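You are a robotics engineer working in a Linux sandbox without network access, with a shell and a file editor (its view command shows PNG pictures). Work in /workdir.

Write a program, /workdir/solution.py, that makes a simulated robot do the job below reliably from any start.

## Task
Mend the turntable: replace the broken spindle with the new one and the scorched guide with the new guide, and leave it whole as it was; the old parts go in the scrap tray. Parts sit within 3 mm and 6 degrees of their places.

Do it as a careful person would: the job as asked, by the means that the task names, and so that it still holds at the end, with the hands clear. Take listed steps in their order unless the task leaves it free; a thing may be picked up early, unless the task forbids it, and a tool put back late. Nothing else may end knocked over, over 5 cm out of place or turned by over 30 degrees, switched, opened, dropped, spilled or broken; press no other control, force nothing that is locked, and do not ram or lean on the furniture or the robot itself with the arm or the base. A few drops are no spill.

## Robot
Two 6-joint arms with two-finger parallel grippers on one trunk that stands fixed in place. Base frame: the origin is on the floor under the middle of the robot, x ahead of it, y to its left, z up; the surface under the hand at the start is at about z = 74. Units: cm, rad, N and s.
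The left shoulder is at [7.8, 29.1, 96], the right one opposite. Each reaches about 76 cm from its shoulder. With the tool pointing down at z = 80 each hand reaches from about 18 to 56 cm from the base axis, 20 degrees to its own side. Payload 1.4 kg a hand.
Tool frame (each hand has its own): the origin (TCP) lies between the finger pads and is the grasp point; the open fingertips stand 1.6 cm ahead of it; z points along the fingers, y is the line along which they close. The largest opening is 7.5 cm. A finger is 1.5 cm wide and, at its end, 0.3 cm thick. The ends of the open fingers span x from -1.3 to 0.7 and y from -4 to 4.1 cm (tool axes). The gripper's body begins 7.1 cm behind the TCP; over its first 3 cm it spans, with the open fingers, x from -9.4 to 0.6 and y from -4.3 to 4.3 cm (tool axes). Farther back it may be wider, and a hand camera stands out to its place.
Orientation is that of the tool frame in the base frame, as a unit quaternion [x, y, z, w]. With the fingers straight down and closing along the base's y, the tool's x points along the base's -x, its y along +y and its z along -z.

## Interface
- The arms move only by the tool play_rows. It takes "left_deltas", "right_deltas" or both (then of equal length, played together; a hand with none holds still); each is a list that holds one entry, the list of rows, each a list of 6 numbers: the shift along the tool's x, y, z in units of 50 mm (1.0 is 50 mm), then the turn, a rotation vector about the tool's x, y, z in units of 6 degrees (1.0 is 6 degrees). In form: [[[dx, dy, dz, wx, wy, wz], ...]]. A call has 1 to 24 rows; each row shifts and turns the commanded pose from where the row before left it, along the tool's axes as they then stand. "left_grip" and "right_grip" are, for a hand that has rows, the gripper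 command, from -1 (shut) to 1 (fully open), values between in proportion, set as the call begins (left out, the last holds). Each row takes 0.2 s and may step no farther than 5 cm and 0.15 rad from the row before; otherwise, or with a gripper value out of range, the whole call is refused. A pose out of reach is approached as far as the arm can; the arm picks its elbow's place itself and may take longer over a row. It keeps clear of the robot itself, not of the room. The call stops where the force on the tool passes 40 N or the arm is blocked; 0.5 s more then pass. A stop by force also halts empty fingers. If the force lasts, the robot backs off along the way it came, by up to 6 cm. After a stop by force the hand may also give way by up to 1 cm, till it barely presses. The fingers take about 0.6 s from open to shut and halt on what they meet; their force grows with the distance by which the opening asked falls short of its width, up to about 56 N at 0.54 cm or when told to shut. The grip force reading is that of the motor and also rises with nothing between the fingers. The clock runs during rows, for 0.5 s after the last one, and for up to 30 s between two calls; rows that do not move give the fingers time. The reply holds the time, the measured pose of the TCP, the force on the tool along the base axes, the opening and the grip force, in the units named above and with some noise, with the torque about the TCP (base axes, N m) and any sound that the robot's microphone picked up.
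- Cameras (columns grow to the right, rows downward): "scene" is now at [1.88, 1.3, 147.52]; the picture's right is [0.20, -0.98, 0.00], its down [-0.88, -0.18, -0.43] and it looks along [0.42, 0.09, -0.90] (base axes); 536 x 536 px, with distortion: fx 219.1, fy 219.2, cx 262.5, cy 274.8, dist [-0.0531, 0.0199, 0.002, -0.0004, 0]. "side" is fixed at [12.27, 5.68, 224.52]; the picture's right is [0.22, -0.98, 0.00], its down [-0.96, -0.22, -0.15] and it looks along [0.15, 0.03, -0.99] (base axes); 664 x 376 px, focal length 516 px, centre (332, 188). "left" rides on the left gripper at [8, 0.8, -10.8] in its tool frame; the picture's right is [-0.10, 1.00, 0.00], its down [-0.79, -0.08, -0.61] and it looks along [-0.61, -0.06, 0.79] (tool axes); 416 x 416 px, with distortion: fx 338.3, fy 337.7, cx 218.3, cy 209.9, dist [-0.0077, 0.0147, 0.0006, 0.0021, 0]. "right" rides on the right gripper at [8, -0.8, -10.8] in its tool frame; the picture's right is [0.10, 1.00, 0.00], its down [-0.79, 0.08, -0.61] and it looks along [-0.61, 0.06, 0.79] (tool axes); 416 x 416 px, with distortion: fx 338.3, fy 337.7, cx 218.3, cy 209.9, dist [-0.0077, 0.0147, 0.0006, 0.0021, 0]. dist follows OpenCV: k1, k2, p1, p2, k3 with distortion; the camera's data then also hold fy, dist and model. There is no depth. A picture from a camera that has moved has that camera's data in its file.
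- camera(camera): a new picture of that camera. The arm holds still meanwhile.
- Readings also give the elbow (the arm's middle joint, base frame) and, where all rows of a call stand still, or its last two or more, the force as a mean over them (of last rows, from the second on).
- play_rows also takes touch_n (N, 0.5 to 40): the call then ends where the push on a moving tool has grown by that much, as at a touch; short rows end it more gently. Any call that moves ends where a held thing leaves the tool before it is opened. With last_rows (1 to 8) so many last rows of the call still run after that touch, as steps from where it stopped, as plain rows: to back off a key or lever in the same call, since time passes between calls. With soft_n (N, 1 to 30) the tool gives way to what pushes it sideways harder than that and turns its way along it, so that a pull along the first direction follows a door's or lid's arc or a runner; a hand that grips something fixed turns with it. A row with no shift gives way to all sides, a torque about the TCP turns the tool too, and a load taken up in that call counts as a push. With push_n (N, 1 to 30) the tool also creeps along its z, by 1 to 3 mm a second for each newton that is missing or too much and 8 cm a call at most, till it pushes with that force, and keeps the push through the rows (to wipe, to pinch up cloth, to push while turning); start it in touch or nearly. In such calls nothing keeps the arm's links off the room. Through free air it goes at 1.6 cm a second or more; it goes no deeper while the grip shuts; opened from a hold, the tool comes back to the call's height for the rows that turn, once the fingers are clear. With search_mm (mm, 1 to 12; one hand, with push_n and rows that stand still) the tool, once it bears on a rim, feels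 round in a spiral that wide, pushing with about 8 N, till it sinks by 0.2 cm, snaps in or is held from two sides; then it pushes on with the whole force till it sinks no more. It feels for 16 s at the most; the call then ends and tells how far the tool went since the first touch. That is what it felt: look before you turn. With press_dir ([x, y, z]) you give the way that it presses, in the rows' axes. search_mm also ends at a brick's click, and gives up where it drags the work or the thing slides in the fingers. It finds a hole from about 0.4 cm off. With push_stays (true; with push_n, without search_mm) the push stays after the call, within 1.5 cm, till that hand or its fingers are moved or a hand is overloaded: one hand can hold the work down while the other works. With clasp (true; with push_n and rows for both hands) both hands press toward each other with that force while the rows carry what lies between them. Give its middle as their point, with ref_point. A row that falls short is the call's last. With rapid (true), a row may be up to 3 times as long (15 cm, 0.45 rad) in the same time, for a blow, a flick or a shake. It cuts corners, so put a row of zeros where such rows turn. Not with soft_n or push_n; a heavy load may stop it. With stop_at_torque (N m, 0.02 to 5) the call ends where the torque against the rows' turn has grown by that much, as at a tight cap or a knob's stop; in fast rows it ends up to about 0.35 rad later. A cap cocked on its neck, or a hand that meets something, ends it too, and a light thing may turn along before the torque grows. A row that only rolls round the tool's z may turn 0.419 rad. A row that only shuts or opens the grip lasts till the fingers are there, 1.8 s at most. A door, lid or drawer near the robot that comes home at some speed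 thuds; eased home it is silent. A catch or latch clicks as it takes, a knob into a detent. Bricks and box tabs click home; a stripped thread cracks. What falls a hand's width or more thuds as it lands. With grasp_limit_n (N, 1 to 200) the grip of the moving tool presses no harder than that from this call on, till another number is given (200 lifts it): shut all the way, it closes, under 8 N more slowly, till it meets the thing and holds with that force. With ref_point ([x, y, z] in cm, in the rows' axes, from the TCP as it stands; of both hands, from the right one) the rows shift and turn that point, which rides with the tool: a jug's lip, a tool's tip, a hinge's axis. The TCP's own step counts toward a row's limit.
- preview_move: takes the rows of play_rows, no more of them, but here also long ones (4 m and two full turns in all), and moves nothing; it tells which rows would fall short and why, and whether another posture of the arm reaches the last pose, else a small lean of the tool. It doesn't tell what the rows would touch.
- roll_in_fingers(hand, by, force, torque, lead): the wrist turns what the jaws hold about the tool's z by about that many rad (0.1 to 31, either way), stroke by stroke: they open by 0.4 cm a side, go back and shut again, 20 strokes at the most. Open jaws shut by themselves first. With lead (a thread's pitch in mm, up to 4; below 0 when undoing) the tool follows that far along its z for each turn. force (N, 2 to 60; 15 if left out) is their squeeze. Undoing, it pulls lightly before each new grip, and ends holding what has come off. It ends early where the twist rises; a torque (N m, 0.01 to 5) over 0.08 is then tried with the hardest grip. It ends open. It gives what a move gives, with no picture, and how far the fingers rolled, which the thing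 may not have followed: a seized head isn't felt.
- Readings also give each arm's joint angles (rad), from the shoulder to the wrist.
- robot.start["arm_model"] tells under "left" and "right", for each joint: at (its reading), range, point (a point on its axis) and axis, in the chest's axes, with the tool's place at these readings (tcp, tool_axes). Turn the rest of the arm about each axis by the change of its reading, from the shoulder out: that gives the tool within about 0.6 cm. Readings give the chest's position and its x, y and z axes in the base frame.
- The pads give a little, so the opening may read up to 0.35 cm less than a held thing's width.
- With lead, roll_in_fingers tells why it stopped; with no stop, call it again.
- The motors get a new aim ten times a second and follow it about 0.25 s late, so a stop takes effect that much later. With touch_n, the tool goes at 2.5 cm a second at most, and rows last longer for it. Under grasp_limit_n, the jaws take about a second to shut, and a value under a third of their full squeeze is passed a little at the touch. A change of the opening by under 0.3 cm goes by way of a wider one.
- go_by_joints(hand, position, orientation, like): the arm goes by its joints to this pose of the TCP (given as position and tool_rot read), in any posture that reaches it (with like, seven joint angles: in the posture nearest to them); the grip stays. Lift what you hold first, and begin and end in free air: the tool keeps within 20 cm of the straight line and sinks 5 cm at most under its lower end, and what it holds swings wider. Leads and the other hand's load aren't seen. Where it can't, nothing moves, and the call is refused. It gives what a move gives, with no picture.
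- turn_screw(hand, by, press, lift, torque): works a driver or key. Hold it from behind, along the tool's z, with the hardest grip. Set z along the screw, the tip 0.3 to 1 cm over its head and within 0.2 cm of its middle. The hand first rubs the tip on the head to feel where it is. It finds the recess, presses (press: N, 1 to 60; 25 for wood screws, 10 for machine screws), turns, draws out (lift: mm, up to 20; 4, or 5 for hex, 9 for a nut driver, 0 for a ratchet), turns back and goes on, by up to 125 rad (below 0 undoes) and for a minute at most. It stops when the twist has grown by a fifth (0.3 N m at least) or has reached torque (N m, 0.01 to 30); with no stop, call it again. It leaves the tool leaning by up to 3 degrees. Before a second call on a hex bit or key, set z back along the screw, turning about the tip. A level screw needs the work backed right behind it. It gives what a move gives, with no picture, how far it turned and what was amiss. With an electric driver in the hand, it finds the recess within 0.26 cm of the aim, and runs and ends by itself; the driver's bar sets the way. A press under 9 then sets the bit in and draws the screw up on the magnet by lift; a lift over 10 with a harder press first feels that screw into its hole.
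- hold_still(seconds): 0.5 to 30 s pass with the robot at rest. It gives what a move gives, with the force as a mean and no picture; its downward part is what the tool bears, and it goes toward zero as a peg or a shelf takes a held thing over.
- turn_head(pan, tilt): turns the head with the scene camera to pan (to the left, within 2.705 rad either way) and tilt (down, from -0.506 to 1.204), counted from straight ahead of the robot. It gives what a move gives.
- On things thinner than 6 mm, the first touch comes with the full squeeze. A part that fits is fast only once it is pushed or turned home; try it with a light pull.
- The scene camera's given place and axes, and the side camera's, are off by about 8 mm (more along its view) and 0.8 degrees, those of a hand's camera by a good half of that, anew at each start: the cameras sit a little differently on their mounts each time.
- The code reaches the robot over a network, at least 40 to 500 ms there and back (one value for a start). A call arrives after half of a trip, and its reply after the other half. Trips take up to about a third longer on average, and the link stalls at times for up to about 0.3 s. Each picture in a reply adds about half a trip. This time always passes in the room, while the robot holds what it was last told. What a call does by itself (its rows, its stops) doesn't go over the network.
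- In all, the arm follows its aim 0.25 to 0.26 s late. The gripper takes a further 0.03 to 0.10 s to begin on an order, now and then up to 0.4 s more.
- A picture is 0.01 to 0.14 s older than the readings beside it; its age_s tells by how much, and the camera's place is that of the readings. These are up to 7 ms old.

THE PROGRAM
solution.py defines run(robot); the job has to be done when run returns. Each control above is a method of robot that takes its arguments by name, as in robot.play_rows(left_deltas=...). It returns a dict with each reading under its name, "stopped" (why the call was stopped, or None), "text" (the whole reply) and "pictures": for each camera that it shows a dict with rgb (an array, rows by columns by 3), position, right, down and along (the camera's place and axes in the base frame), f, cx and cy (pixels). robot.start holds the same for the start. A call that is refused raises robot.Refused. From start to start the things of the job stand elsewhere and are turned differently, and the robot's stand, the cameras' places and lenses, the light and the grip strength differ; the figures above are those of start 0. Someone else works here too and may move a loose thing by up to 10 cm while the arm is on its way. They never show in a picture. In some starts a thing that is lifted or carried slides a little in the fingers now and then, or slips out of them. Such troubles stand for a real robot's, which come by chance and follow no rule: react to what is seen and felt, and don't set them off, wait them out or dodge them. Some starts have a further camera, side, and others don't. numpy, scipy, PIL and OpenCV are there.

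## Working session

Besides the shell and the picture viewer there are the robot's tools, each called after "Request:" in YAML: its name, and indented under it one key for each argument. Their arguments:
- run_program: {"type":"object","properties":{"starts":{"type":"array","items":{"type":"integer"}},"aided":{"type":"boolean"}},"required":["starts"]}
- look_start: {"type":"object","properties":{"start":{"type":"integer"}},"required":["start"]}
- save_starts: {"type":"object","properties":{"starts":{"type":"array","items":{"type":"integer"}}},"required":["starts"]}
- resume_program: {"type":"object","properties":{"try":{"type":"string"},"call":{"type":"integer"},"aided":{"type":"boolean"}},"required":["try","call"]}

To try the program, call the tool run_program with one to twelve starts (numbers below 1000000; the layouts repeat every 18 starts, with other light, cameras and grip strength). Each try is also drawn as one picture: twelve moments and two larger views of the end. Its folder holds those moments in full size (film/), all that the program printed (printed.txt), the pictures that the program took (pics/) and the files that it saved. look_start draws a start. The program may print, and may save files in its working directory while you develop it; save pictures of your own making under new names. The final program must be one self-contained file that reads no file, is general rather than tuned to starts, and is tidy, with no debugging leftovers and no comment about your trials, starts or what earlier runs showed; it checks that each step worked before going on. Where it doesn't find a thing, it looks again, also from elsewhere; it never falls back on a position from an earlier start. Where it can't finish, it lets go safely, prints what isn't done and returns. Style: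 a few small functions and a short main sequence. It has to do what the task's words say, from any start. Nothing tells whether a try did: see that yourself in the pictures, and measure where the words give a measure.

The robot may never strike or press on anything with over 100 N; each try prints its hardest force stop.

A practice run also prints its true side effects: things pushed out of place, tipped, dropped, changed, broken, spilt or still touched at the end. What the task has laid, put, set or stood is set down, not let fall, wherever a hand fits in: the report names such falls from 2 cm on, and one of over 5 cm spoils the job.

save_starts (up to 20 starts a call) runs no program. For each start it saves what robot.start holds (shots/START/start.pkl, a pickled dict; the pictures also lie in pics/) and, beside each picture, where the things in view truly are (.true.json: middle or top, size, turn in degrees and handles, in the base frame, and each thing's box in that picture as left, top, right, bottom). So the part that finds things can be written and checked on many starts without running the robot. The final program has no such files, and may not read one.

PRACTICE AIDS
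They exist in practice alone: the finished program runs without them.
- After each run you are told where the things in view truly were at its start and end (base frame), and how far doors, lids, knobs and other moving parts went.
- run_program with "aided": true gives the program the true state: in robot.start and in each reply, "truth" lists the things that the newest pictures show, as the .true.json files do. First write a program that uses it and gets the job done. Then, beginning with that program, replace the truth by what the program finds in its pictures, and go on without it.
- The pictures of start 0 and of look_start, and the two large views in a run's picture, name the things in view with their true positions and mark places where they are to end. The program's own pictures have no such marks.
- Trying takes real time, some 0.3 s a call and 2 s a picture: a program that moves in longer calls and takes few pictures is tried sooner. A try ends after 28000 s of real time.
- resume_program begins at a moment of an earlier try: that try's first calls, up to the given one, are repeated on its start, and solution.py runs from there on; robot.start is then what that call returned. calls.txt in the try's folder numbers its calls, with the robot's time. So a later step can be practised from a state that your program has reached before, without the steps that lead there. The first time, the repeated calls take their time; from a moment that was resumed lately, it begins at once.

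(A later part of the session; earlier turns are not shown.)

```bash
cd /workdir && cat src/j_handle*
```

```text
# ---------------------------------------------------------------- picking and placing

LEAST_ROOM = 0.12
SLIDES = (([0.05, 0.03, 0.05], [0.3, 0.6, 0.15]), ([0.3, 0.1, 0.3], [3, 6, 1]), ([0.6, 0.2, 0.6], [8, 18, 5]))
Plan = namedtuple("Plan", "arm grasp goal")


class Retry(Exception):
    """A step did not work and is to be begun again."""


def need(condition, trouble):
    if not condition:
        raise Retry(trouble)


def in_fingers(tool, cm, degrees):
    """Doubt about a part's pose, given along and about the axes of the tool that holds it."""
    slopes = adjoint(tool @ shift(PAD))
    return slopes @ spread(cm, degrees) @ slopes.T


def hand_fits(bench, arm, part, pose, grasp):
    """Whether the open hand has room at a part with this pose; toward the fingertips it needs less."""
    tool = pose @ grasp.tool
    hand = bench.arm_balls(arm, tool, hand_balls(grasp.opening))
    hand[:, 3] += np.minimum(0.1 * norm(hand[:, :3] - tool[:3, 3], axis=1), 1.3) - 0.35
    blocks_view = "holder" not in part.watchers and arm.outward * (tool[1, 3] - bench.base.point[1]) < -3
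    return not blocks_view and bench.gap(arm, hand, [part, bench.other(arm)]) > 0


def carrying_way(bench, part, plan):
    """Balls for the arm and its load at each pose of a free way from the part to its goal; empty if none."""
    hand = np.r_[hand_balls(plan.grasp.widths[1]), placed(inv(plan.grasp.tool), part.balls)]
    start, end = (up(part.lift) @ pose @ plan.grasp.tool for pose in (part.pose, plan.goal))
    way = bench.route(plan.arm, start, end, hand, [part, bench.other(plan.arm)])
    stations = [up(-part.lift) @ start, *way, up(-part.lift) @ end, up(3) @ end] if way else []
    return [bench.arm_balls(plan.arm, pose, hand) for pose in plan.arm.path(stations, 5.0)]


def watching_posts(bench, part, plan):
    """Poses from which the other hand's camera sees the part over the base, clear of the way that it comes."""
    helper, point, distance = bench.other(plan.arm), bench.base.point + UP, part.distance + 4
    way = np.concatenate(carrying_way(bench, part, plan))
    holder = bench.arm_balls(plan.arm, plan.goal @ plan.grasp.tool, hand_balls(0))
    present = [helper.pose] if faces(helper, point, distance) else []
    for view in chain(present, bench.viewpoints(helper, point, distance, 62)):
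        eye = apply(view, helper.mount[:3, 3])
        edges = apply(plan.goal, part.rim(apply(inv(plan.goal), eye)))
        rays = apply(inv(view @ helper.mount), edges + UP)
        if ((np.abs(rays[:, :2]) < 0.58 * rays[:, 2:]).all() and in_sight(eye, edges, holder) > 55
                and in_sight(eye, point[None], holder) and clearance(bench.arm_balls(helper, view), way) > 4):
            yield view


def ways_to_hold(bench, part, pose, goals, arms):
    """Arms and grasps that suit the pose and a goal: first those that leave the joints room and have not failed."""
    options = []
    turns = [norm(to_twist(inv(pose) @ goal)[3:]) for goal in goals]
    for (rank, arm), grasp in product(enumerate(arms), part.grasps):
        room = min(arm.room(pose @ grasp.tool), 0.5)
        if room > LEAST_ROOM and hand_fits(bench, arm, part, pose, grasp):
            cost = grasp.cost + 0.2 * rank + 0.15 * sum(near(pose @ grasp.tool, tool, 5, 30) for tool in part.failed)
            for goal, angle in zip(goals, turns):
                least = min(room, arm.room(goal @ grasp.tool))
                if least > LEAST_ROOM:
                    options.append((cost + 0.02 * angle - least, Plan(arm, grasp, goal)))
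    plans = (plan for _, plan in sorted(options, key=lambda option: option[0]))
    return (plan for plan in plans if hand_fits(bench, plan.arm, part, plan.goal, plan.grasp))


def make_plan(bench, part, goals, arms):
    plans = islice(ways_to_hold(bench, part, part.pose, goals, arms), 30)
    return next((plan for plan in plans if carrying_way(bench, part, plan)), None)


class Transfer:
    """One hand takes one part from where it lies to a goal."""

    def __init__(self, bench, part, plan):
        self.bench, self.part, self.plan = bench, part, plan
        self.origin, self.droop, self.begun = part.pose, 0.0, False
        self.arm, self.grasp, self.goal = plan
        self.helper, self.free_trim = bench.other(self.arm), self.arm.trim
        self.watchers = [self.arm if role == "holder" else self.helper for role in part.watchers]

    def holds(self):
        least, most = self.grasp.widths
        return self.part.holder is self.arm and least < self.arm.opening < most and self.arm.squeeze > 8

    def check(self):
        """Makes sure that the part is still held, and follows how it hangs."""
        need(self.holds(), "it is not between the fingers")
        part, tool, before = self.part, self.grasp.tool, self.droop
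        self.droop = -np.sign(tool[:2, 1] @ tool[:2, 3]) * part.droop(self.arm.opening)
        part.anchor = shift(PAD) @ turn("x", self.droop - before) @ shift(-PAD) @ part.anchor

    def post_helper(self):
        bench, helper = self.bench, self.helper
        posts = islice(watching_posts(bench, self.part, self.plan), 6 if helper in self.watchers else 0)
        if any(near(helper.pose, post, 0.01, 0.1) or bench.travel(helper, post) for post in posts):
            bench.see_hub(bench.look(helper))
        else:
            bench.park(helper)

    def reach(self):
        """Brings the open fingers round the part, looking on the way whether it is still there."""
        bench, arm, part, tool = self.bench, self.arm, self.part, self.grasp.tool
        arm.grip(self.grasp.opening)
        need(bench.travel(arm, part.pose @ tool @ up(-4.5)), "there is no way to it")
        for back in (1.8, 0):
            need(arm not in self.watchers or bench.see(bench.look(arm), part), "it has been moved")
            self.begun = True
            arm.settle(part.pose @ tool @ up(-back), 0.2, tries=3, step=0.6)
        need(near(arm.pose, part.pose @ tool, 0.6, 3), "the hand is blocked")

    def shut(self):
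        """Shuts the fingers; their opening tells if they have gone too deep or not deep enough, and they try anew."""
        arm, part, (least, most) = self.arm, self.part, self.part.snug
        arm.grip(0, part.force)
        for _ in range(4):
            if self.grasp.widths[0] < arm.opening < least:
                part.anchor = up(-0.22) @ part.anchor
            elif arm.opening > min(self.grasp.widths[1], most):
                part.anchor, least = up(0.35 if arm.opening > 1 else 0.18) @ part.anchor, 0
            else:
                return
            arm.grip(self.grasp.opening)
            arm.settle(part.pose @ self.grasp.tool, 0.1, tries=2, step=0.6)
            arm.grip(0, part.force)

    def pick(self):
        arm, part, tool = self.arm, self.part, self.grasp.tool
        self.reach()
        self.origin, self.free_trim = part.pose, arm.trim
        self.shut()
        start, opening = arm.pose, arm.opening
        caught = from_twist(to_twist(inv(start) @ part.pose @ tool) * [1, 0, 1, 0, 1, 0])
        part.put(start @ caught @ inv(tool), in_fingers(tool, [0.3, 0.1, 0.25], [3, 3, 1.3 if part.weight else 3]), arm)
        self.check()
        arm.load = (apply(part.local, -1.5 * UP), part.weight)
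        for height in (0.6 * part.lift,) * bool(part.weight) + tuple(part.lift + np.arange(3)):
            self.move(up(height) @ self.origin, step=0.4)
            need(not part.weight or arm.opening < opening + 0.09, "it sags in the fingers")
            if height >= part.lift and part.point[2] > self.origin[2, 3] + part.lift - 1:
                return
        raise Retry("it does not come loose")

    def watch(self, picture):
        """Sees how the part sits in the fingers, allowing for a slide if it is not where it was."""
        before = self.bench.belief.covariance.copy()
        for cm, degrees in SLIDES:
            self.part.loosen(in_fingers(inv(self.part.local), cm, degrees))
            if self.bench.see(picture, self.part):
                return True
        self.bench.belief.covariance = before
        return False

    def glance(self):
        if self.arm in self.watchers:
            self.watch(self.bench.look(self.arm))

    def move(self, pose, **options):
        self.arm.move(pose @ inv(self.part.local), **options)
        self.check()

    def carry(self, pose):
        arrived = self.bench.travel(self.arm, pose @ inv(self.part.local), 1.5 if self.part.weight else 2.0)
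        self.check()
        need(arrived, "its way is blocked")

    def steer(self, goal):
        """Holds the part where the shoulder can swing it down onto the goal while the other joints stick."""
        arm, part, goal = self.arm, self.part, goal @ self.part.foot
        for _ in range(8):
            foot = part.pose @ part.foot
            hover, landing = arm.swung(goal, goal[2, 3] + part.hover), arm.swung(foot, goal[2, 3])
            if near(landing, goal, 0.07, 1.5) and near(foot, hover, 0.35, 3):
                return
            pose = (arm.nudged(foot, hover[:3, 3]) if near(landing, goal, 0.6, 1.4) else hover) @ inv(part.foot)
            need(arm.room(pose @ inv(part.local)) > 0.02, "it sits askew in the fingers")
            self.move(pose, step=0.5)

    def align(self, seat):
        """Steers the part over its seat on the base by pictures that show both."""
        bench, seen = self.bench, 0
        for looker in islice(cycle(self.watchers[::-1]), 6):
            picture = bench.look(looker)
            bench.see_hub(picture)
            if self.watch(picture):
                seen += 1
                self.steer(up(self.part.entry) @ bench.base.pose @ seat)
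            if seen == 3:
                break
        need(seen, "it is not to be seen in the fingers")

    def lower(self, goal):
        self.move(self.arm.swung(self.part.pose, goal[2, 3] - 0.2), step=0.25, press=1.0)

    def set_down(self, goal):
        self.carry(up(self.part.lift) @ goal)
        self.glance()
        self.move(self.arm.swung(goal, goal[2, 3] + 1.2), step=0.5)
        self.lower(goal)

    def insert(self, seat):
        """Tells whether the part has gone home; if not, it is lifted off again."""
        arm, part = self.arm, self.part
        self.align(seat)
        home = self.bench.base.pose @ seat
        self.lower(up(part.entry) @ home)
        if part.entry and part.point[2] < home[2, 3] + part.entry:
            self.move(arm.nudged(part.pose @ part.foot, (home @ part.foot)[:3, 3]) @ inv(part.foot),
                      step=0.25, press=part.press)
        if near(part.pose, home, 0.5 if part.entry else 0.7, 8):
            return True
        self.move(arm.nudged(part.pose, np.r_[part.point[:2], home[2, 3] + part.entry + part.hover]), step=0.25)
        return False

    def release(self):
        """Lets the support take the part over, opens the fingers and draws them away."""
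        arm, part, pose = self.arm, self.part, self.arm.pose
        if part.holder:
            part.fallen = not self.holds()
            part.come_to_rest()
        if arm.load[1]:
            arm.load, arm.trim = NO_LOAD, self.free_trim
            arm.move(pose, press=0)
        arm.grip(self.grasp.opening)
        arm.move(pose @ up(-2.5), up(3) @ pose @ up(-3.5), step=0.6)
        self.begun = False

    def let_go(self):
        """Puts a part that is still held back where it was taken from, and frees the hand."""
        if self.holds():
            with suppress(Retry):
                self.set_down(self.origin)
        if self.begun:
            self.release()

    def lay(self):
        self.bench.park(self.helper)
        self.pick()
        self.glance()
        self.set_down(self.goal)
        self.release()

    def fit(self):
        seat = min(self.part.seats, key=lambda seat: norm(to_twist(inv(self.goal) @ self.bench.base.pose @ seat)))
        self.post_helper()
        self.pick()
        self.glance()
        self.carry(up(self.part.lift) @ self.goal)
        need(any(self.insert(seat) for _ in range(6)), "it does not go home")
        self.release()
```

```bash
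cd /workdir && cat src/i_find.py src/h_things.py
```

```text
# ---------------------------------------------------------------- finding things

SEARCH = ((0, 0), (0, -16), (0, 16), (14, 0), (-10, 0), (10, -30), (10, 30))
VIEWS = ((1.0, 68, 0), (1.0, 60, 50), (1.0, 60, -50), (1.5, 75, 0), (1.2, 50, 100), (1.2, 50, -100))


class Finder(Bench):
    """Knows the things of the job and finds them with the hands' cameras."""

    def __init__(self, robot):
        super().__init__(robot)
        self.base, self.tray = self.add(Base, "base"), self.add(Tray, "scrap tray")
        self.block, self.platter = self.add(Block, "drilled block"), self.add(Platter, "glass platter")
        self.old_spindle, self.new_spindle = self.add(BrokenSpindle, "broken spindle"), self.add(Spindle, "new spindle")
        self.old_guide, self.new_guide = self.add(ScorchedGuide, "scorched guide"), self.add(Guide, "new guide")
        self.parts = [thing for thing in self.things if isinstance(thing, Part)]
        self.guess = Thing(self.belief, "guess")

    def see(self, picture, thing):
        """Whether the picture shows the thing about where it is believed to be."""
        covered = thing is self.base and self.base.covered
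        free = picture.free if covered else self.unhidden(picture, thing, thing.point[2] + 0.4)
        return thing.known and any(observe(picture, thing, shape, free) for shape in thing.shapes())

    def see_hub(self, picture):
        """Ties the picture to the base, and to the new spindle on it, which also shows through the platter."""
        base, spindle = self.base, self.new_spindle
        marks = [base, spindle] if not spindle.holder and norm(spindle.point - base.point) < 2 else [base]
        return any([self.see(picture, mark) for mark in marks])

    def is_possible(self, part, pose, surface):
        """Whether a part at this pose would neither sink into the surface nor be the other part of its kind."""
        twins = [other for other in self.parts if other.known and other is not part and other.balls is part.balls]
        return (pose[2, 3] - part.height(pose) > surface - 0.8
                and all(norm(twin.point - pose[:3, 3]) > 3 for twin in twins))

    def spot(self, picture, thing, centre, reach, stance, surface):
        """Whether the picture shows the thing resting on the surface anywhere near the centre."""
        centre = np.r_[centre[:2], surface + stance[0][2, 3]]
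        free = self.unhidden(picture, thing, centre[2] + 0.4)
        rests = [up(surface) @ rest for rest in stance]
        if thing not in self.parts:
            doubt = spread([1.5, 1.5, 0.05], [0.1, 0.1, 4])
        elif surface == TABLE_Z and stance is thing.rests:
            doubt = spread([0.6, 0.6, 0.15], [1.5, 1.5, 5])
        else:
            doubt = spread(0.6, 5)

        def fit(pose):
            self.guess.put(pose, doubt)
            return measure(picture, self.guess, shape, free)[0], pose

        for shape in thing.shapes():
            fits = map(fit, likely_poses(picture, free, shape, rests, centre, reach, thing.cell))
            best, pose = max(fits, key=lambda found: found[0].count * found[0].share)
            if (best.share > thing.share + 0.05 and best.count > 0.3 * len(shape(inv(best.pose)[:3, 3]).points)
                    and (thing not in self.parts or self.is_possible(thing, picture.camera.pose @ best.pose, surface))):
                thing.put(pose, doubt)
                if observe(picture, thing, shape, free) and thing.orient(picture):
                    return True
        return False

    def sighting(self, picture, part):
        """The pose of a level part as this picture alone shows it, or None."""
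        self.guess.put(part.pose, spread(0.4, [0.5, 0.5, 4]))
        fit, _ = measure(picture, self.guess, part.shape, self.unhidden(picture, part, part.point[2] + 0.4))
        return picture.camera.pose @ fit.pose if fit.share > part.share - 0.1 and fit.count > 45 else None

    def views(self, arm, point, distance):
        """Pictures of a point from one side after another."""
        ready = bool(faces(arm, point, distance))
        if ready:
            yield self.look(arm)
        for farther, elevation, azimuth in VIEWS[ready:]:
            if self.face(arm, point, distance * farther, elevation, azimuth):
                yield self.look(arm)

    def identify(self, picture, thing, centre):
        """Whether the picture shows the thing, where it was or else on the table, the base or the tray."""
        surfaces = [TABLE_Z] + [TABLE_Z + 5.1, TABLE_Z + 0.8] * (thing.known and thing in self.parts)
        if thing in self.parts and norm(centre - self.base.point) < 12:
            self.see_hub(picture)
        if self.see(picture, thing) and thing.orient(picture):
            return True
        return any(self.spot(picture, thing, centre, 18, *how) for how in product(thing.stances(), surfaces))

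    def find(self, thing, point=None, arm=None, patience=len(SEARCH)):
        """Looks for a thing round the point or where it was last, then farther off."""
        point = thing.point if point is None else point
        for count, (x, y) in enumerate(SEARCH[:patience]):
            place = point + [x, y, 0]
            looker = arm or (self.left if place[1] > self.base.point[1] + 3 else self.right)
            self.park(self.other(looker))
            distance = thing.distance + 12 * (count > 0 or not thing.known) * (thing.distance < 35)
            pictures = islice(self.views(looker, place, distance), 2 if count else 6)
            if any(self.identify(picture, thing, place) for picture in pictures):
                return True
            arm = None
        return False

    def require(self, thing, *where):
        if not self.find(thing, *where):
            raise GiveUp(f"the {thing.name} is not to be seen")

    def calibrate(self, arm):
        """Views of the base from several sides show how far the arm's readings are off."""
        self.park(self.other(arm))
        shown = filter(lambda picture: self.see(picture, self.base), self.views(arm, self.base.point, 40))
        if len(list(islice(shown, 3))) < 2:
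            raise GiveUp(f"the {arm.side} camera does not show the base")

    def survey(self):
        """Finds all that stands on the table; the old parts are taken to be in their places."""
        for arm in (self.left, self.right):
            self.look(arm)
        self.require(self.base, np.array([40, 0, TABLE_Z + 5]), self.left)
        self.platter.put(self.base.pose @ PLATTER_SEAT, spread(0.3, 1))
        self.calibrate(self.right)
        self.require(self.tray, apply(self.base.pose, [0, -30, -3]))
        self.find(self.block, apply(self.base.pose, [-12, -26, -3]), patience=1)
        self.require(self.new_spindle, apply(self.base.pose, [-14, -27, -3]))
        self.calibrate(self.left)
        self.require(self.new_guide, apply(self.base.pose, [0, 30, -4]))
        self.base.covered = False
        self.base.loosen(spread([0.15, 0.15, 0.03], [0, 0, 0.2]))
        seats = {self.platter: PLATTER_SEAT, self.old_guide: GUIDE_SEAT, self.old_spindle: SPINDLE_SEAT}
        for part, seat in seats.items():
            part.put(self.base.pose @ seat, spread([0.5, 0.5, 0.1], [0.5, 0.5, 2]))

    def free_place(self, arm, part, middle, wish):
        """Looks round the middle for the place nearest to the wish where the table is bare and the part has room."""
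        grid = level_grid(np.r_[middle[:2], TABLE_Z], 36, 1.0)
        own = norm((grid - part.point)[..., :2], axis=2) < part.radius + 1
        bare, room, wood = np.zeros(own.shape, np.uint8), np.zeros(own.shape), None
        for x, y in ((0, 0), (-8, 12), (10, 12), (16, -4), (-10, -4), (2, 20)):
            if (room > 1.8).sum() <= 10 and self.face(arm, middle + [x, y * arm.outward, 0], 48, 60):
                picture = self.look(arm)
                pixels = picture.locate(grid)
                seen = sample(self.unhidden(picture, part, TABLE_Z), pixels) > 0.99
                red, green, blue = cv2.split(np.log(sample(picture.channels[ANY], pixels) + 0.05))
                tint = np.dstack([red - blue, red - green, green / 3])
                wood = np.median(tint[seen & (norm(grid - middle, axis=2) < 15)], 0) if wood is None else wood
                bare[seen & (own | (norm(tint - wood, axis=2) < 0.2))] = 1
                room = cv2.distanceTransform(np.pad(bare, 1), cv2.DIST_L2, 5)[1:-1, 1:-1] - part.radius
        if room.max() <= 0:
            raise GiveUp(f"there is no room on the table for the {part.name}")
        places = grid[room >= min(1.8, room.max())]
        return places[norm(places[:, :2] - wish[:2], axis=1).argmin()]


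# ---------------------------------------------------------------- the things of the job

PAD = np.array([0.0, 0.0, 0.6])
TIP_CORNERS = np.array([[0.69, 0.0, 1.39], [-0.39, 0.0, 1.39]])
PLATTER_SEAT, GUIDE_SEAT, SPINDLE_SEAT = up(3.27), up(0.35), up(1.45) @ turn("z", -np.pi / 2)
Grasp = namedtuple("Grasp", "tool opening widths cost")


def pinch(lean):
    """A tool that points down, leaning about its closing line, with its lowest corner at z = 0."""
    tool = turn("y", -rad(lean)) @ FINGERS_DOWN @ shift(-PAD)
    return up(-apply(tool, TIP_CORNERS)[:, 2].min()) @ tool


def radial_grasps(angles, radius, z, leans, opening, widths, slant=0, cost=0.0):
    """Grasps that close along a radius, with the hand facing either way round."""
    places = [turn("z", rad(angle)) @ shift(radius, 0, z) @ turn("y", rad(slant)) for angle in angles]
    return [Grasp(place @ turn("z", rad(way)) @ pinch(lean), opening, widths, cost + (abs(lean - 12) / 60) ** 2)
            for place, way, lean in product(places, (90, -90), leans)]


def moved(grasps, *poses):
    return [grasp._replace(tool=pose @ grasp.tool) for pose in poses for grasp in grasps]


def glass_rim(eye, z, channel=DARK):
    """The platter shows a dark line along those parts of its rim that are seen about from above."""
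    edges = outline(circle(12.19, z, 180), channel)
    rays = eye - edges.points
    slant = np.arctan2(-(rays * edges.points)[:, :2].sum(1) / 12.19, rays[:, 2])
    return only(edges, (slant > rad(-23)) & (slant < rad(32)))


class Base(Thing):
    """Its frame lies on the hub, 5 cm over the table, with x toward the back wall."""
    solids = (box((-15.3, 15.3), (-15.1, 15.1), (-5, 0.0)), box((14.5, 15.3), (-15.1, 15.1), (0, 4.6)),
              box((-15.3, -9.3), (-15.1, 15.1), (-5, 0.4)), box((9.3, 15), (-15.1, 15.1), (-5, 0.4)),
              box((-15, 15), (9.3, 15.1), (-5, 0.4)), box((-15, 15), (-15.1, -9.3), (-5, 0.4)),
              box((-15, 15), (14.7, 15.1), (-5, 0.9)), box((-15, 15), (-15.1, -14.7), (-5, 0.9)),
              box((-13, 13), (-17.2, 17.2), (-5, -4.6)), box((21, 60), (-30, 38), (-5, 24)),
              box((-80, 80), (76, 120), (-5, 80)))
    rests, cell, distance, covered = spins(up(5), -45, 46, 3), 0.4, 46, True

    well = joined(outline(circle(9.27, 0.46, 120)[::-1], PALE), outline(circle(0.8, 0.16, 24), DARK),
                  outline(circle(0.2, 0.18, 10) + [0, -3.1, 0], RED))

    def shapes(self):
        return (self.shape if self.covered else lambda eye: self.well,)

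    def shape(self, eye):
        """The front edge and the side rails, with the platter in its place."""
        parts = [outline([[-14.52, 14, 0.36], [-14.52, -14, 0.36]], PALE)]
        for side in (1, -1):
            for y, z in [(14.75, 0.89)] if eye[1] * side > 14.75 else [(14.75, 0.31), (15.0, 0.89)]:
                parts.append(outline([[14 * side, y * side, z], [-14 * side, y * side, z]], PALE))
        edges = joined(*parts)
        through = edges.points + (eye - edges.points) * 2.8 / eye[2]
        return joined(only(edges, norm(through[:, :2], axis=1) > 12.7), glass_rim(eye, PLATTER_SEAT[2, 3]))


class Tray(Thing):
    solids = (box((-11.5, 11.5), (-12.5, 12.5), (-3, -2.6)),
              *(box((x - 0.25, x + 0.25), (-12.5, 12.5), (-3, 0)) for x in (-11.3, 11.3)),
              *(box((-11.5, 11.5), (y - 0.25, y + 0.25), (-3, 0)) for y in (-12.3, 12.3)))
    rests, cell, distance = spins(up(3), -90, 90, 3), 0.5, 40

    def shape(self, eye):
        return silhouette(eye, [corners(box((-11.5, 11.5), (-12.5, 12.5), (-3, 0)))], RED, 0.8)


class Block(Thing):
    solids = (cylinder(2.8, (-1.6, 0)),)
    rests, cell, distance = [up(1.6)], 0.15, 24

    def shape(self, eye):
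        return joined(outline(circle(2.8, 0, 48), ANY), outline(circle(0.75, 0, 24), DARK))


class Part(Thing):
    """A thing to be carried: it has grasps, a force to hold it with and a weight."""
    weight, cell, hover, press, on_edge = 0.0, 0.15, 0.9, 1.0, up(2.3)
    lift, entry, foot = 3.0, 0.0, np.eye(4)
    watchers, snug = ("holder", "helper"), (0, FULL_OPENING)
    failed, fallen = (), False

    def droop(self, opening):
        return 0.0

    def come_to_rest(self):
        self.put(self.pose, spread(0.4, 3))

    def stances(self):
        """A flat part may also lie with one side up on something."""
        leaning = (up(self.radius * np.sin(angle)) @ turn("y", angle) @ rest
                   for angle in rad([12, 22]) for rest in self.rests[::8])
        return self.rests, [pose for lean in leaning for pose in spins(lean, 0, 360, 30)]

    def height(self, pose):
        """How far its frame lies over its lowest point at this pose."""
        return (self.balls[:, 3] - self.balls[:, :3] @ pose[2, :3]).max()

    def lying_at(self, place):
        """Its pose if it lay at another place as it does now."""
        return shift(place - self.point) @ up(self.height(self.pose)) @ self.pose


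class Spindle(Part):
    """Its frame lies on top of the head, with x toward the lobe that has the red dot."""
    lobe = np.r_[circle(2.46, 0, 4, -0.39, 0.39), circle(2.66, -0.54, 4, -0.386, 0.386),
                 prism(np.array([[1, 0.8, 0], [1, -0.8, 0]]), 0.22)]
    pieces = [prism(circle(1.36, 0, 30), 0.22), prism(circle(0.64, 0, 16), 2.65), *three(lobe)]
    dot = np.array([1.82, 0, 0])
    balls = np.r_[balls(np.concatenate(three([[2.1, 0.5, -0.2], [2.1, -0.5, -0.2], [1, 0, -0.2]])), 0.55),
                  balls([[0, 0, -0.3], [0, 0, -1.2], [0, 0, -2.1]], 0.65)]
    lying = up(1.95) @ turn("y", rad(-58))
    on_edge, on_head = up(2.2) @ turn("y", rad(-85)), turn("y", np.pi)
    rests = spins(up(2.78), 0, 120, 8) + spins(lying, 0, 360, 10)
    along_lobe = radial_grasps((0, 120, 240), 0.62, -1.0, range(-18, 43, 6), 5.6, (3.3, 4.5))
    across_lobes = radial_grasps([90], 0, -1.0, range(-54, 61, 6), 7.0, (4.6, 5.5), cost=0.25)
    by_stem = radial_grasps((30, 90, 150), 0, 1.0, range(-60, 61, 10), 3.2, (0.9, 1.6), cost=0.5)
    grasps = (along_lobe + moved(moved(across_lobes, shift(-0.4, 0, 0)), *spins(up(0), 0, 360, 120))
              + moved(by_stem, on_head))
    radius, distance, force, hover, entry, press = 2.7, 22, 25, 0.6, 1.3, 4.0
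    foot, watchers, seats = up(-2.65), ("holder",), [SPINDLE_SEAT]

    def shapes(self):
        return self.shape, partial(self.shape, channel=ANY)

    def stances(self):
        return self.rests, spins(self.on_head, 0, 120, 8)

    def shape(self, eye, channel=PALE):
        edges = silhouette(eye, self.pieces, channel, 0.2)
        return joined(edges, outline(circle(0.2, 0, 10) + self.dot, RED)) if eye[2] > 0.3 * norm(eye) else edges

    def orient(self, picture):
        spots = apply(self.pose, three(np.r_[circle(0.08, 0, 7), circle(0.45, 0, 7)] + self.dot))
        red = sample(picture.channels[RED], picture.locate(spots))
        marks = red[:, :8].mean(1) - red[:, 8:].max(1)
        if marks.max() > 0.2:
            self.spin(rad(120) * marks.argmax())
        return (marks.max() > 0.2) != (tilt(self.pose) > rad(150))


class BrokenSpindle(Spindle):
    grasps = [grasp._replace(widths=(0.7 * grasp.widths[0], grasp.widths[1])) for grasp in Spindle.grasps]

    def orient(self, picture):
        return super().orient(picture) or self.point[2] < TABLE_Z + 5

    def shape(self, eye, channel=DARK):
        """The ends of the two lobes without the dot are chipped, and so left out."""
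        edges = super().shape(eye, channel)
        return only(edges, (norm(edges.points[:, :2], axis=1) < 2.1) | (edges.points[:, 0] > 0.5))


class Guide(Part):
    """Its frame lies in the middle of the band, with x toward a wheel."""
    band = [prism(np.r_[circle(7.14, 0.4, 2, a, a + rad(12)), circle(7.52, 0.4, 2, a, a + rad(12))], 0.8)
            for a in rad(np.arange(0, 360, 12))]
    wheels = three(apply(turn("y", np.pi / 2), prism(circle(0.68, 8.27, 16), 0.55)))
    balls = np.r_[balls(circle(7.4, 0, 48), 0.45), balls(circle(7.8, 0, 3), 0.7)]
    rests, distance = spins(up(0.7), 0, 120, 4), 30
    grasps = radial_grasps([a for a in range(0, 360, 10) if 30 <= a % 120 <= 90], 7.33, -0.05, range(0, 37, 12),
                           1.9, (0.12, 0.9))
    radius, force = 8.3, 30

    def shapes(self):
        return self.shape, self.plain_shape

    def shape(self, eye):
        return joined(outline(circle(7.52, 0.4, 60), PALE, 1), outline(circle(7.14, 0.4, 60)[::-1], PALE, 1),
                      silhouette(eye, self.wheels, DARK, 0.2, self.band))

    def rim(self, eye):
        return circle(7.5, 0.4, 80)

    def plain_shape(self, eye, channel=ANY):
        return joined(silhouette(eye, self.band, channel, 0.8, self.wheels),
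                      silhouette(eye, self.wheels, channel, 0.2, self.band))


class ScorchedGuide(Guide):
    wheels, share = three(apply(turn("y", np.pi / 2), prism(circle(0.62, 8.2, 16), 0.5))), 0.55

    def shape(self, eye):
        return self.plain_shape(eye, WARM)


class Platter(Part):
    """Its frame lies level with the top of the rim. Its balls reach lower than it does, as it may droop."""
    solids = (cylinder(12.2, (-1.2, 0)), cylinder(11.6, (-2.3, -1.2)))
    balls = np.r_[balls(circle(11.0, -1.4, 36), 1.4), balls(circle(8.2, -2.1, 24), 1.4), balls(circle(2, -1.7, 6), 1.4)]
    lugs = np.concatenate(three(np.r_[circle(0.3, -2, 8), circle(0.5, -2, 16)] + [0, 2.05, 0]))
    rests, seats, distance, share, clear = [up(2.3)], [PLATTER_SEAT], 34, 0.75, True
    grasps = radial_grasps(range(0, 360, 20), 11.35, -1.5, range(0, 25, 12), 2.4, (0.2, 0.95), slant=30)
    radius, force, snug, weight, lift, watchers = 12.2, 200, (0.47, 0.72), 5.6, 4.2, ("helper",)

    def shapes(self):
        return self.shape, partial(self.shape, channel=ANY)

    def shape(self, eye, channel=DARK):
        return glass_rim(eye, 0, channel)

    def rim(self, eye):
        return self.shape(eye).points

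    def orient(self, picture):
        """Over the table its lugs show as pale spots."""
        if self.point[2] < TABLE_Z + 4:
            angles = rad(np.arange(-60, 60))
            spots = np.array([apply(self.pose @ turn("z", angle), self.lugs) for angle in angles])
            pale = sample(picture.channels[PALE], picture.locate(spots))
            self.spin(angles[np.clip(pale / np.median(pale), 0.9, 1.2).mean(1).argmax()])
        return True

    def come_to_rest(self):
        self.rests = [Platter.rests[0] @ turn("z", yaw(self.pose))]
        flat = shift(self.point[:2], TABLE_Z) @ self.rests[0]
        if near(self.pose, flat, 1.2, 10):
            self.put(flat, spread([0.5, 0.5, 0.15], [0.4, 0.4, 3]))
        else:
            super().come_to_rest()

    def height(self, pose):
        return super().height(pose) - 1.2

    def droop(self, opening):
        """The sloping rim wedges between the fingers: the wider they stay, the lower its far side hangs."""
        return rad(np.interp(opening, (0.4, 0.55, 0.7, 1.0), (-5, 0, 1.5, 13)))
```

```bash
cd /workdir && cat src/0_head.py src/a_geometry.py src/b_fit.py src/c_shapes.py src/e_belief.py
```

```text
"""Mends the turntable: platter off, old spindle and guide into the scrap tray, new ones in, platter back.

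Things are found by fitting their outlines to the pictures of the hands' cameras. One Kalman filter keeps their
poses together with the errors of the arms' readings. Every step is checked by sight and repeated if need be.
"""
from collections import namedtuple
from contextlib import suppress
from functools import lru_cache, partial
from itertools import chain, compress, cycle, islice, product

import cv2
import numpy as np
from scipy.spatial.distance import cdist
from scipy.spatial.transform import Rotation


# ---------------------------------------------------------------- poses (cm, rad)

UP = np.array([0.0, 0.0, 1.0])
FINGERS_DOWN = np.diag([-1.0, 1.0, -1.0, 1.0])
inv = np.linalg.inv
norm = np.linalg.norm
rad = np.radians


def shift(*xyz):
    pose = np.eye(4)
    pose[:3, 3] = np.hstack(xyz)
    return pose


def up(height):
    return shift(0, 0, height)


def turn(axis, angle):
    return from_twist(np.r_[0, 0, 0, np.eye(3)["xyz".index(axis)] * angle])


def from_twist(twist):
    """The pose of a shift (first three numbers) and a rotation vector (last three)."""
    pose = shift(twist[:3])
    pose[:3, :3] = cv2.Rodrigues(np.array(twist[3:], float))[0]
    return pose


def to_twist(pose):
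    return np.r_[pose[:3, 3], Rotation.from_matrix(pose[:3, :3]).as_rotvec()]


def apply(pose, points):
    return np.asarray(points, float) @ pose[:3, :3].T + pose[:3, 3]


def between(start, end, share):
    return start @ from_twist(to_twist(inv(start) @ end) * share)


def near(pose, other, cm, degrees):
    error = to_twist(inv(pose) @ other)
    return norm(error[:3]) < cm and norm(error[3:]) < rad(degrees)


def spins(pose, *degrees):
    """The pose turned about the vertical by each angle of a range."""
    return [shift(pose[:3, 3]) @ turn("z", rad(angle)) @ shift(-pose[:3, 3]) @ pose for angle in range(*degrees)]


def adjoint(pose):
    """Maps a small twist in the pose's own frame to the frame in which the pose is given."""
    rotation = pose[:3, :3]
    return np.block([[rotation, np.cross(pose[:3, 3], rotation.T).T], [np.zeros((3, 3)), rotation]])


def spread(cm, degrees):
    """Covariance of a twist; each argument is one standard deviation or one for each axis."""
    return np.diag(np.r_[np.ones(3) * cm, np.ones(3) * rad(degrees)] ** 2)


def wrap(angle, period=2 * np.pi):
    return (angle + period / 2) % period - period / 2


def heading(vector):
    return np.arctan2(vector[1], vector[0])


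def tilt(pose):
    return np.arccos(np.clip(pose[2, 2], -1, 1))


def yaw(pose):
    return np.arctan2(pose[1, 0] - pose[0, 1], pose[0, 0] + pose[1, 1])


def circle(radius, z, count=72, start=0.0, end=2 * np.pi):
    angles = np.linspace(start, end, count + 1)
    return np.c_[radius * np.cos(angles), radius * np.sin(angles), np.full(count + 1, z)]


# ---------------------------------------------------------------- pictures and outline fitting

BRIGHT, PALE, RED, WARM, DARK, ANY = range(6)
EDGE_NOISE = 1.5
Outline = namedtuple("Outline", "points tangents channels")
Fit = namedtuple("Fit", "pose covariance information share count")


def outline(corners, channel, step=0.5):
    """Edge samples along a path whose left side, as the camera sees it, is higher in the channel."""
    corners = np.array(corners, float)
    sides = np.diff(corners, axis=0)
    lengths = norm(sides, axis=1)
    counts = np.maximum(1, np.round(lengths / step).astype(int))
    which = np.repeat(np.arange(len(sides)), counts)
    shares = (np.cumsum(counts)[which] - np.arange(len(which)) - 0.5) / counts[which]
    return Outline(corners[which] + shares[:, None] * sides[which], sides[which] / lengths[which, None],
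                   np.full(len(which), channel))


def joined(*outlines):
    return Outline(*map(np.concatenate, zip(*outlines)))


def only(edges, keep):
    return Outline(*(field[keep] for field in edges))


def sample(image, pixels):
    if not pixels.size:
        return np.zeros(pixels.shape[:2] + image.shape[2:], np.float32)
    return cv2.remap(image, pixels.astype(np.float32), None, cv2.INTER_LINEAR, borderMode=cv2.BORDER_REPLICATE)


def strength(difference):
    """A difference of colours counts whichever way it goes."""
    return norm(difference, axis=2) if difference.ndim == 3 else difference


def silhouette(eye, pieces, channel, step, hiding=()):
    """The outline of convex pieces as seen from the eye, but for what other pieces hide or touch."""
    ahead = -eye / norm(eye)
    right = np.cross(ahead, np.eye(3)[np.abs(ahead).argmin()])
    axes = np.array([right, np.cross(ahead, right)]).T / norm(right)

    def flat(points):
        return (points - eye) @ axes / np.maximum((points - eye) @ ahead, 0.5)[:, None]

    scale = 190 / np.abs(flat(np.concatenate([*pieces, *hiding]))).max()
    filled, outlines = np.zeros((400, 400), np.uint8), []
    for piece in [*pieces, *hiding]:
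        corners = np.round(16 * (200 + scale * flat(piece))).astype(np.int32)
        hull = cv2.convexHull(corners, clockwise=True, returnPoints=False)[:, 0]
        cv2.fillConvexPoly(filled, corners[hull], 1, shift=4)
        outlines.append(outline(piece[np.r_[hull, hull[0]]], channel, step))
    edges = joined(*outlines[:len(pieces)])
    along = flat(edges.points + 0.01 * edges.tangents) - flat(edges.points)
    outward = np.c_[-along[:, 1], along[:, 0]] / (norm(along, axis=1, keepdims=True) + 1e-12)
    columns, rows = np.round(200 + scale * flat(edges.points) + 3 * outward).astype(int).T
    return only(edges, filled[rows, columns] == 0)


class Picture:
    """One camera picture, with the camera's pose and a mask of what the hand leaves free."""

    def __init__(self, shot, camera=None):
        self.camera = camera
        self.rgb = np.asarray(shot["rgb"], np.float32)
        self.focal = np.array([shot["f"], shot.get("fy", shot["f"])])
        self.centre = np.array([shot["cx"], shot["cy"]])
        self.distortion = np.array(shot.get("dist", np.zeros(5)), float)
        self.pose = shift(shot["position"])
        self.pose[:3, :3] = Rotation.from_matrix(np.c_[shot["right"], shot["down"], shot["along"]]).as_matrix()
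        self.free = np.zeros(self.rgb.shape[:2], np.float32)
        self.free[3:-3, 3:-3] = 1
        smooth = cv2.GaussianBlur(self.rgb, (0, 0), 0.7) / 128
        red, green, blue = cv2.split(smooth)
        self.channels = {BRIGHT: smooth.mean(2), PALE: blue, DARK: -red, ANY: 0.6 * smooth,
                         RED: np.log((red + 0.1) / (green + 0.1)), WARM: (red - blue) / (red + blue + 0.1)}

    def pixels(self, points):
        """Where points given in the camera's frame appear."""
        depth = np.maximum(points[..., 2], 0.5)
        x, y = np.clip(points[..., 0] / depth, -3, 3), np.clip(points[..., 1] / depth, -3, 3)
        k1, k2, p1, p2, k3 = self.distortion
        r2 = np.minimum(x * x + y * y, 3.5)
        gain = 1 + r2 * (k1 + r2 * (k2 + r2 * k3))
        u = x * gain + 2 * p1 * x * y + p2 * (r2 + 2 * x * x)
        v = y * gain + 2 * p2 * x * y + p1 * (r2 + 2 * y * y)
        return np.stack([u, v], -1) * self.focal + self.centre

    def locate(self, points):
        """Where points of the room appear."""
        return self.pixels(apply(inv(self.camera.pose), points))

    def trace(self, pose, edges):
        """Pixels and normals of an outline whose pose is given in the camera's frame."""
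        pixels = self.pixels(apply(pose, edges.points))
        along = self.pixels(apply(pose, edges.points + 0.05 * edges.tangents)) - pixels
        along /= norm(along, axis=1, keepdims=True) + 1e-9
        return pixels, np.c_[along[:, 1], -along[:, 0]]

    def motion(self, pose, edges, basis):
        """Pixel motion of each edge sample for each twist of the basis."""
        pixels = self.pixels(apply(pose, edges.points))
        moved = [self.pixels(apply(pose @ from_twist(1e-3 * twist), edges.points)) for twist in basis.T]
        return (np.stack(moved, -1) - pixels[..., None]) / 1e-3

    def contrast(self, edges, pixels, normals, width):
        """Rise across the edges; pixels holds one row of places for each edge sample."""
        rise = np.zeros(pixels.shape[:2], np.float32)
        for channel in np.unique(edges.channels):
            rows = edges.channels == channel
            image, step = self.channels[channel], width * normals[rows, None]
            rise[rows] = strength(sample(image, pixels[rows] + step) - sample(image, pixels[rows] - step))
        return rise


def search_outline(picture, pose, basis, edges, free, clear):
    """Coarse search: draws twists from the prior and keeps narrowing them to those that match best."""
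    pixels, normals = picture.trace(pose, edges)
    keep = np.flatnonzero((np.abs(pixels - picture.centre) < 1.25 * picture.centre).all(1))
    if len(keep) < 8:
        return np.zeros(6)
    keep = keep[::1 + len(keep) // 160]
    edges, pixels, normals = only(edges, keep), pixels[keep], normals[keep]
    motion = picture.motion(pose, edges, basis)
    sizes, ways = np.linalg.eigh(np.einsum("nik,nil->kl", motion, motion) / len(keep))
    sizes = np.sqrt(np.maximum(sizes, 1e-9))
    random = np.random.default_rng(0)
    tries = random.normal(size=(1500, 6)) * 1.2
    for width in np.geomspace(np.clip(sizes.max() / 3, 2, 9), 1.5, 5):
        places = pixels[:, None] + (motion @ tries.T).transpose(0, 2, 1)
        match = np.tanh(picture.contrast(edges, places, normals, width) / (3 * clear))
        seen = sample(free, places)
        score = (match * seen + 0.35 * (1 - seen)).mean(0) - 0.002 * (tries ** 2).sum(1)
        best = tries[np.argsort(-score)[:30]]
        jitter = random.normal(size=(900, 6)) * np.minimum(0.5, 0.6 * width / sizes) @ ways.T
        tries = np.r_[best, np.repeat(best, 30, 0) + jitter]
    return best[0]


def match_edges(picture, edges, pixels, normals, reach, free, clear):
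    """For each edge sample: the distance to the likeliest edge within reach, whether it is seen and found."""
    offsets = np.arange(-reach, reach + 0.1, 0.5)
    places = pixels[:, None] + offsets[:, None] * normals[:, None]
    along = np.c_[-normals[:, 1], normals[:, 0]][:, None]
    rise = np.mean([picture.contrast(edges, places + k * along, normals, 1.0) for k in (-1.5, 0, 1.5)], 0)
    before, here, after = rise[:, :-2], rise[:, 1:-1], rise[:, 2:]
    peaks = (here > before) & (here >= after) & (here > clear) & (sample(free, places)[:, 1:-1] > 0.5)
    score = peaks * np.sqrt(np.abs(here)) * np.exp(-(offsets[1:-1] / reach) ** 2)
    best = np.arange(len(pixels)), score.argmax(1)
    bend = np.minimum(before[best] - 2 * here[best] + after[best], -1e-9)
    distance = offsets[1:-1][best[1]] + np.clip(0.25 * (before[best] - after[best]) / bend, -0.5, 0.5)
    seen = sample(free, pixels[None])[0] > 0.5
    return distance, seen, seen & peaks[best]


def fit_outline(picture, pose, covariance, shape, free, clear=0.04):
    """Refines a pose (camera frame) of a shape, which gives its outline for a place of the eye."""
    values, vectors = np.linalg.eigh(covariance)
    basis = vectors * np.sqrt(np.maximum(values, 1e-12))
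    state = search_outline(picture, pose, basis, shape(inv(pose)[:3, 3]), free, clear)
    for reach in (6, 4, 3, 2.5, 2, 2):
        now = pose @ from_twist(basis @ state)
        edges = shape(inv(now)[:3, 3])
        pixels, normals = picture.trace(now, edges)
        distance, seen, found = match_edges(picture, edges, pixels, normals, reach, free, clear)
        slopes = np.einsum("ni,nik->nk", normals, picture.motion(now, edges, basis))
        step = np.zeros(6)
        for _ in range(4):
            weights = found / (1 + ((distance - slopes @ step) / (0.35 * reach)) ** 2) / EDGE_NOISE ** 2
            information = (slopes.T * weights) @ slopes
            step = np.linalg.solve(information + np.eye(6), (slopes.T * weights) @ distance - state)
        state = state + step
    good = found & (np.abs(distance - slopes @ step) < 1.2)
    return Fit(pose @ from_twist(basis @ state), basis @ inv(information + np.eye(6)) @ basis.T,
               inv(basis).T @ information @ inv(basis), good.sum() / max(seen.sum(), 1), int(good.sum()))


def level_grid(centre, reach, cell):
    """Points of a level square; rows run along x and columns along y."""
    steps = np.arange(-round(reach / cell), round(reach / cell) + 1) * cell
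    return centre + np.stack(np.meshgrid(steps, steps, 0, indexing="ij"), -1)[:, :, 0]


def likely_poses(picture, free, shape, rests, centre, reach, cell):
    """Slides the outline of each resting pose over a level plane; gives the poses that match best."""
    eye = picture.camera.pose[:3, 3]
    rests = [shift(centre[:2], 0) @ rest for rest in rests]
    outlines = [shape(apply(inv(rest), eye)) for rest in rests]
    margin = int((max(norm(edges.points, axis=1).max() for edges in outlines) + 3) / cell)
    grid = level_grid(centre, reach + margin * cell, cell)
    pixels, size = picture.locate(grid), len(grid) - 2 * margin
    seen = cv2.erode(sample(free, pixels), np.ones((3, 3)))

    @lru_cache(None)
    def response(channel, way):
        image = cv2.GaussianBlur(sample(picture.channels[channel], pixels), (0, 0), 0.6)
        rise = np.cos(way) * cv2.Sobel(image, -1, 0, 1) + np.sin(way) * cv2.Sobel(image, -1, 1, 0)
        return np.tanh(strength(rise) / 0.6).astype(np.float32) * seen + 0.25 * (1 - seen)

    def on_plane(points):
        return (eye + (points - eye) * (centre[2] - eye[2]) / (points[:, 2:] - eye[2]) - centre)[:, :2] / cell

    scores = np.zeros((len(rests), size, size), np.float32)
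    for score, rest, edges in zip(scores, rests, outlines):
        places = on_plane(apply(rest, edges.points))
        along = on_plane(apply(rest, edges.points + 0.05 * edges.tangents)) - places
        ways = np.round(heading(along.T) / rad(15) + 6) % 24 * rad(15)
        for (i, j), channel, way in zip(np.clip(np.round(places) + margin, 0, 2 * margin).astype(int),
                                        edges.channels, ways):
            score += response(channel, way)[i:i + size, j:j + size]
        score /= len(places)
    poses = []
    for _ in range(4):
        k, i, j = np.unravel_index(scores.argmax(), scores.shape)
        poses.append(shift(grid[i + margin, j + margin] - centre) @ rests[k])
        scores[max(k - 2, 0):k + 3, max(i - 5, 0):i + 6, max(j - 5, 0):j + 6] = -1
    return poses


# ---------------------------------------------------------------- shapes

TABLE_Z = 74.0
FINGER_OUTLINE = np.array([[0.69, 2.16, -4.7], [0.69, 0.75, -1.32], [0.68, 0.27, 1.39], [0.66, 0.01, 1.38],
                           [-0.39, 0.0, 1.38], [-1.69, 0.01, 0.01], [-3.06, 0.1, -1.54]])
FINGER_HULLS = (np.r_[FINGER_OUTLINE[1:6], [[0.7, 0, -1.3]]],
                np.array([[0.7, 0.75, -1.3], [0.7, 0, -1.3], [-1.7, 0, 0], [0.7, 2.6, -5.6], [0.7, 2.6, -7.5],
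                          [0.7, 0, -7.5], [-6, 0.1, -4.3], [-9, 0.3, -7.5]]))
PALM_HULL = np.array([[x, y, z] for x in (-9.4, 1.0) for y in (-9, 9) for z in (-6.3, -10)])


def finger_outline(opening):
    path = FINGER_OUTLINE + [0, opening / 2, 0]
    return joined(outline(path[::-1], BRIGHT, 0.12), outline(path * [1, -1, 1], BRIGHT, 0.12))


def prism(points, depth):
    return np.r_[points, points - depth * UP]


def three(piece):
    return [apply(turn("z", rad(angle)), piece) for angle in (0, 120, 240)]


def blank(mask, picture, points, margin=3):
    """Clears the part of the mask that the hull of the points (camera frame) covers."""
    hull = cv2.convexHull(np.round(picture.pixels(points)).astype(np.int32))
    cv2.fillConvexPoly(mask, hull, 0)
    cv2.polylines(mask, [hull], True, 0, 2 * margin + 1)


def blank_hand(mask, picture, tool, opening, margin=3):
    blank(mask, picture, apply(tool, PALM_HULL), margin)
    blank_fingers(mask, picture, tool, opening, margin)


def blank_fingers(mask, picture, tool, opening, margin):
    for hull in FINGER_HULLS:
        for side in (1, -1):
            blank(mask, picture, apply(tool, (hull + [0, opening / 2, 0]) * [1, side, 1]), margin)


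# ---------------------------------------------------------------- solids

Solid = namedtuple("Solid", "middle half rounding")


def box(x, y, z):
    return Solid(np.mean([x, y, z], 1), np.ptp([x, y, z], 1) / 2, 0.0)


def cylinder(radius, z):
    return box((0, 0), (0, 0), z)._replace(rounding=radius)


def distances(solids, points):
    """From each point to the nearest of the solids."""
    middles, halves, roundings = map(np.array, zip(*solids))
    x, y, z = (np.abs(points[:, None] - middles) - halves).transpose(2, 0, 1)
    level = np.hypot(np.maximum(x, 0), np.maximum(y, 0)) + np.minimum(np.maximum(x, y), 0) - roundings
    return (np.hypot(np.maximum(level, 0), np.maximum(z, 0)) + np.minimum(np.maximum(level, z), 0)).min(1)


def corners(solid):
    ways = circle(1, 0, 24, 0.1, 0.1 + 2 * np.pi)
    return prism(solid.middle + np.sign(ways + UP) * solid.half + solid.rounding * ways, 2 * solid.half[2])


def balls(points, radius):
    return np.c_[points, np.full(len(points), radius)]


def placed(pose, some_balls):
    return np.c_[apply(pose, some_balls[:, :3]), some_balls[:, 3]]


def clearance(some_balls, other_balls):
    return (cdist(some_balls[:, :3], other_balls[:, :3]) - some_balls[:, 3:] - other_balls[:, 3]).min()


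def in_sight(eye, points, some_balls):
    """How many of the points no ball hides from the eye."""
    rays, centres = points - eye, some_balls[:, :3] - eye
    shares = np.clip(rays @ centres.T / (rays ** 2).sum(1, keepdims=True), 0, 1)
    return (norm(centres - shares[..., None] * rays[:, None], axis=2) > some_balls[:, 3]).all(1).sum()


def hand_balls(opening):
    finger = FINGER_BALLS + [0, opening / 2, 0, 0]
    return np.r_[finger, finger * [1, -1, 1, 1], BODY_BALLS]


FINGER_EDGES = np.array([[[0.6, 0.15, 1.25, 0.15], [0.5, 0.4, -1.3, 0.4], [0, 1.5, -7, 1.5]],
                         [[-0.35, 0.15, 1.25, 0.15], [-2.7, 0.3, -1.4, 0.3], [-8, 0.5, -7, 0.8]]])
FINGER_BALLS = np.linspace(FINGER_EDGES[:, :-1], FINGER_EDGES[:, 1:], 6).reshape(-1, 4)
BODY_BALLS = np.r_[balls([[x, y, -9.5] for x in (-7.5, -4.4, -1.3) for y in (-4.5, -1.5, 1.5, 4.5)], 2.6),
                   balls([[-4.4, 0, z] for z in (-14, -17, -20)], 4.2), [[3, 0, -12.5, 1.5], [8.8, 0, -11.8, 2.8]]]
LINK_RADIUS = 5.0
ROBOT_SOLIDS = (box((-20, 15.5), (-45, 45), (79, 92.5)), box((-20, 13), (-40, 40), (90, 160)))


# ---------------------------------------------------------------- what is known, and how well

class Belief:
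    """One Kalman filter over the arms' errors and the poses of all things."""

    def __init__(self):
        self.mean, self.covariance = np.zeros(0), np.zeros((0, 0))

    def update(self, slopes, prior, change, posterior):
        gain = self.covariance @ slopes.T @ inv(prior)
        self.mean += gain @ change
        self.covariance -= gain @ (prior - posterior) @ gain.T
        self.covariance = (self.covariance + self.covariance.T) / 2


class Unknown:
    """Six numbers of the belief, which may stand for the error of a pose."""

    def __init__(self, belief, pose, covariance):
        self.belief, self.index = belief, slice(len(belief.mean), len(belief.mean) + 6)
        belief.mean, belief.covariance = np.pad(belief.mean, (0, 6)), np.pad(belief.covariance, (0, 6))
        self.reset(pose, covariance)

    def reset(self, pose, covariance):
        self.anchor = pose
        self.loosen(covariance, keep=0.0)

    def loosen(self, covariance, keep=1.0):
        self.belief.mean[self.index] *= keep
        self.belief.covariance[self.index] *= keep
        self.belief.covariance[:, self.index] *= keep
        self.belief.covariance[self.index, self.index] += covariance

    @property
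    def value(self):
        return self.belief.mean[self.index]

    @property
    def local(self):
        return self.anchor @ from_twist(self.value)

    def columns(self, block):
        slopes = np.zeros((6, len(self.belief.mean)))
        slopes[:, self.index] = block
        return slopes


class Thing(Unknown):
    """A thing that rests in the room or rides in the hand of its holder."""
    solids, balls, share, clear = (), np.zeros((0, 4)), 0.6, False

    def __init__(self, belief, name):
        super().__init__(belief, np.eye(4), spread(0, 0))
        self.name, self.holder, self.known = name, None, False

    def put(self, pose, covariance, holder=None):
        self.holder, self.known = holder, True
        self.reset(inv(holder.pose) @ pose if holder else pose, covariance)

    def shapes(self):
        """Functions that give the outline for a place of the eye, to be tried in turn."""
        return (self.shape,)

    def stances(self):
        """Lists of the poses in which it may rest on a surface, to be tried in turn."""
        return (self.rests,)

    def orient(self, picture):
        """Settles how the thing is turned where its outline leaves that open."""
        return True

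    def spin(self, angle):
        """Turns the thing's frame about its axis and keeps what is known of its place."""
        change, belief = adjoint(turn("z", -angle)), self.belief
        self.anchor = self.anchor @ turn("z", angle)
        belief.mean[self.index] = change @ self.value
        belief.covariance[self.index] = change @ belief.covariance[self.index]
        belief.covariance[:, self.index] = belief.covariance[:, self.index] @ change.T

    @property
    def pose(self):
        return self.holder.pose @ self.local if self.holder else self.local

    @property
    def point(self):
        return self.pose[:3, 3]

    def slopes(self):
        return self.columns(adjoint(self.pose)) + (self.holder.slopes() if self.holder else 0)


def measure(picture, thing, shape, free):
    """Fits an outline near where the thing is believed to be; gives the fit and the filter's update."""
    slopes = adjoint(inv(thing.pose)) @ (thing.slopes() - picture.camera.slopes())
    prior = slopes @ thing.belief.covariance @ slopes.T + spread(0.02, 0.1)
    expected = inv(picture.camera.pose) @ thing.pose
    fit = fit_outline(picture, expected, prior, shape, free)
    return fit, (slopes, prior, to_twist(inv(expected) @ fit.pose), fit.covariance)


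def observe(picture, thing, shape, free):
    """Takes the picture into the belief if it shows the thing about where it should be."""
    fit, (slopes, prior, change, posterior) = measure(picture, thing, shape, free)
    seen = fit.share > thing.share and fit.count > 20 and change @ inv(prior) @ change < 35
    if seen:
        thing.belief.update(slopes, prior, change, posterior)
    return seen
```

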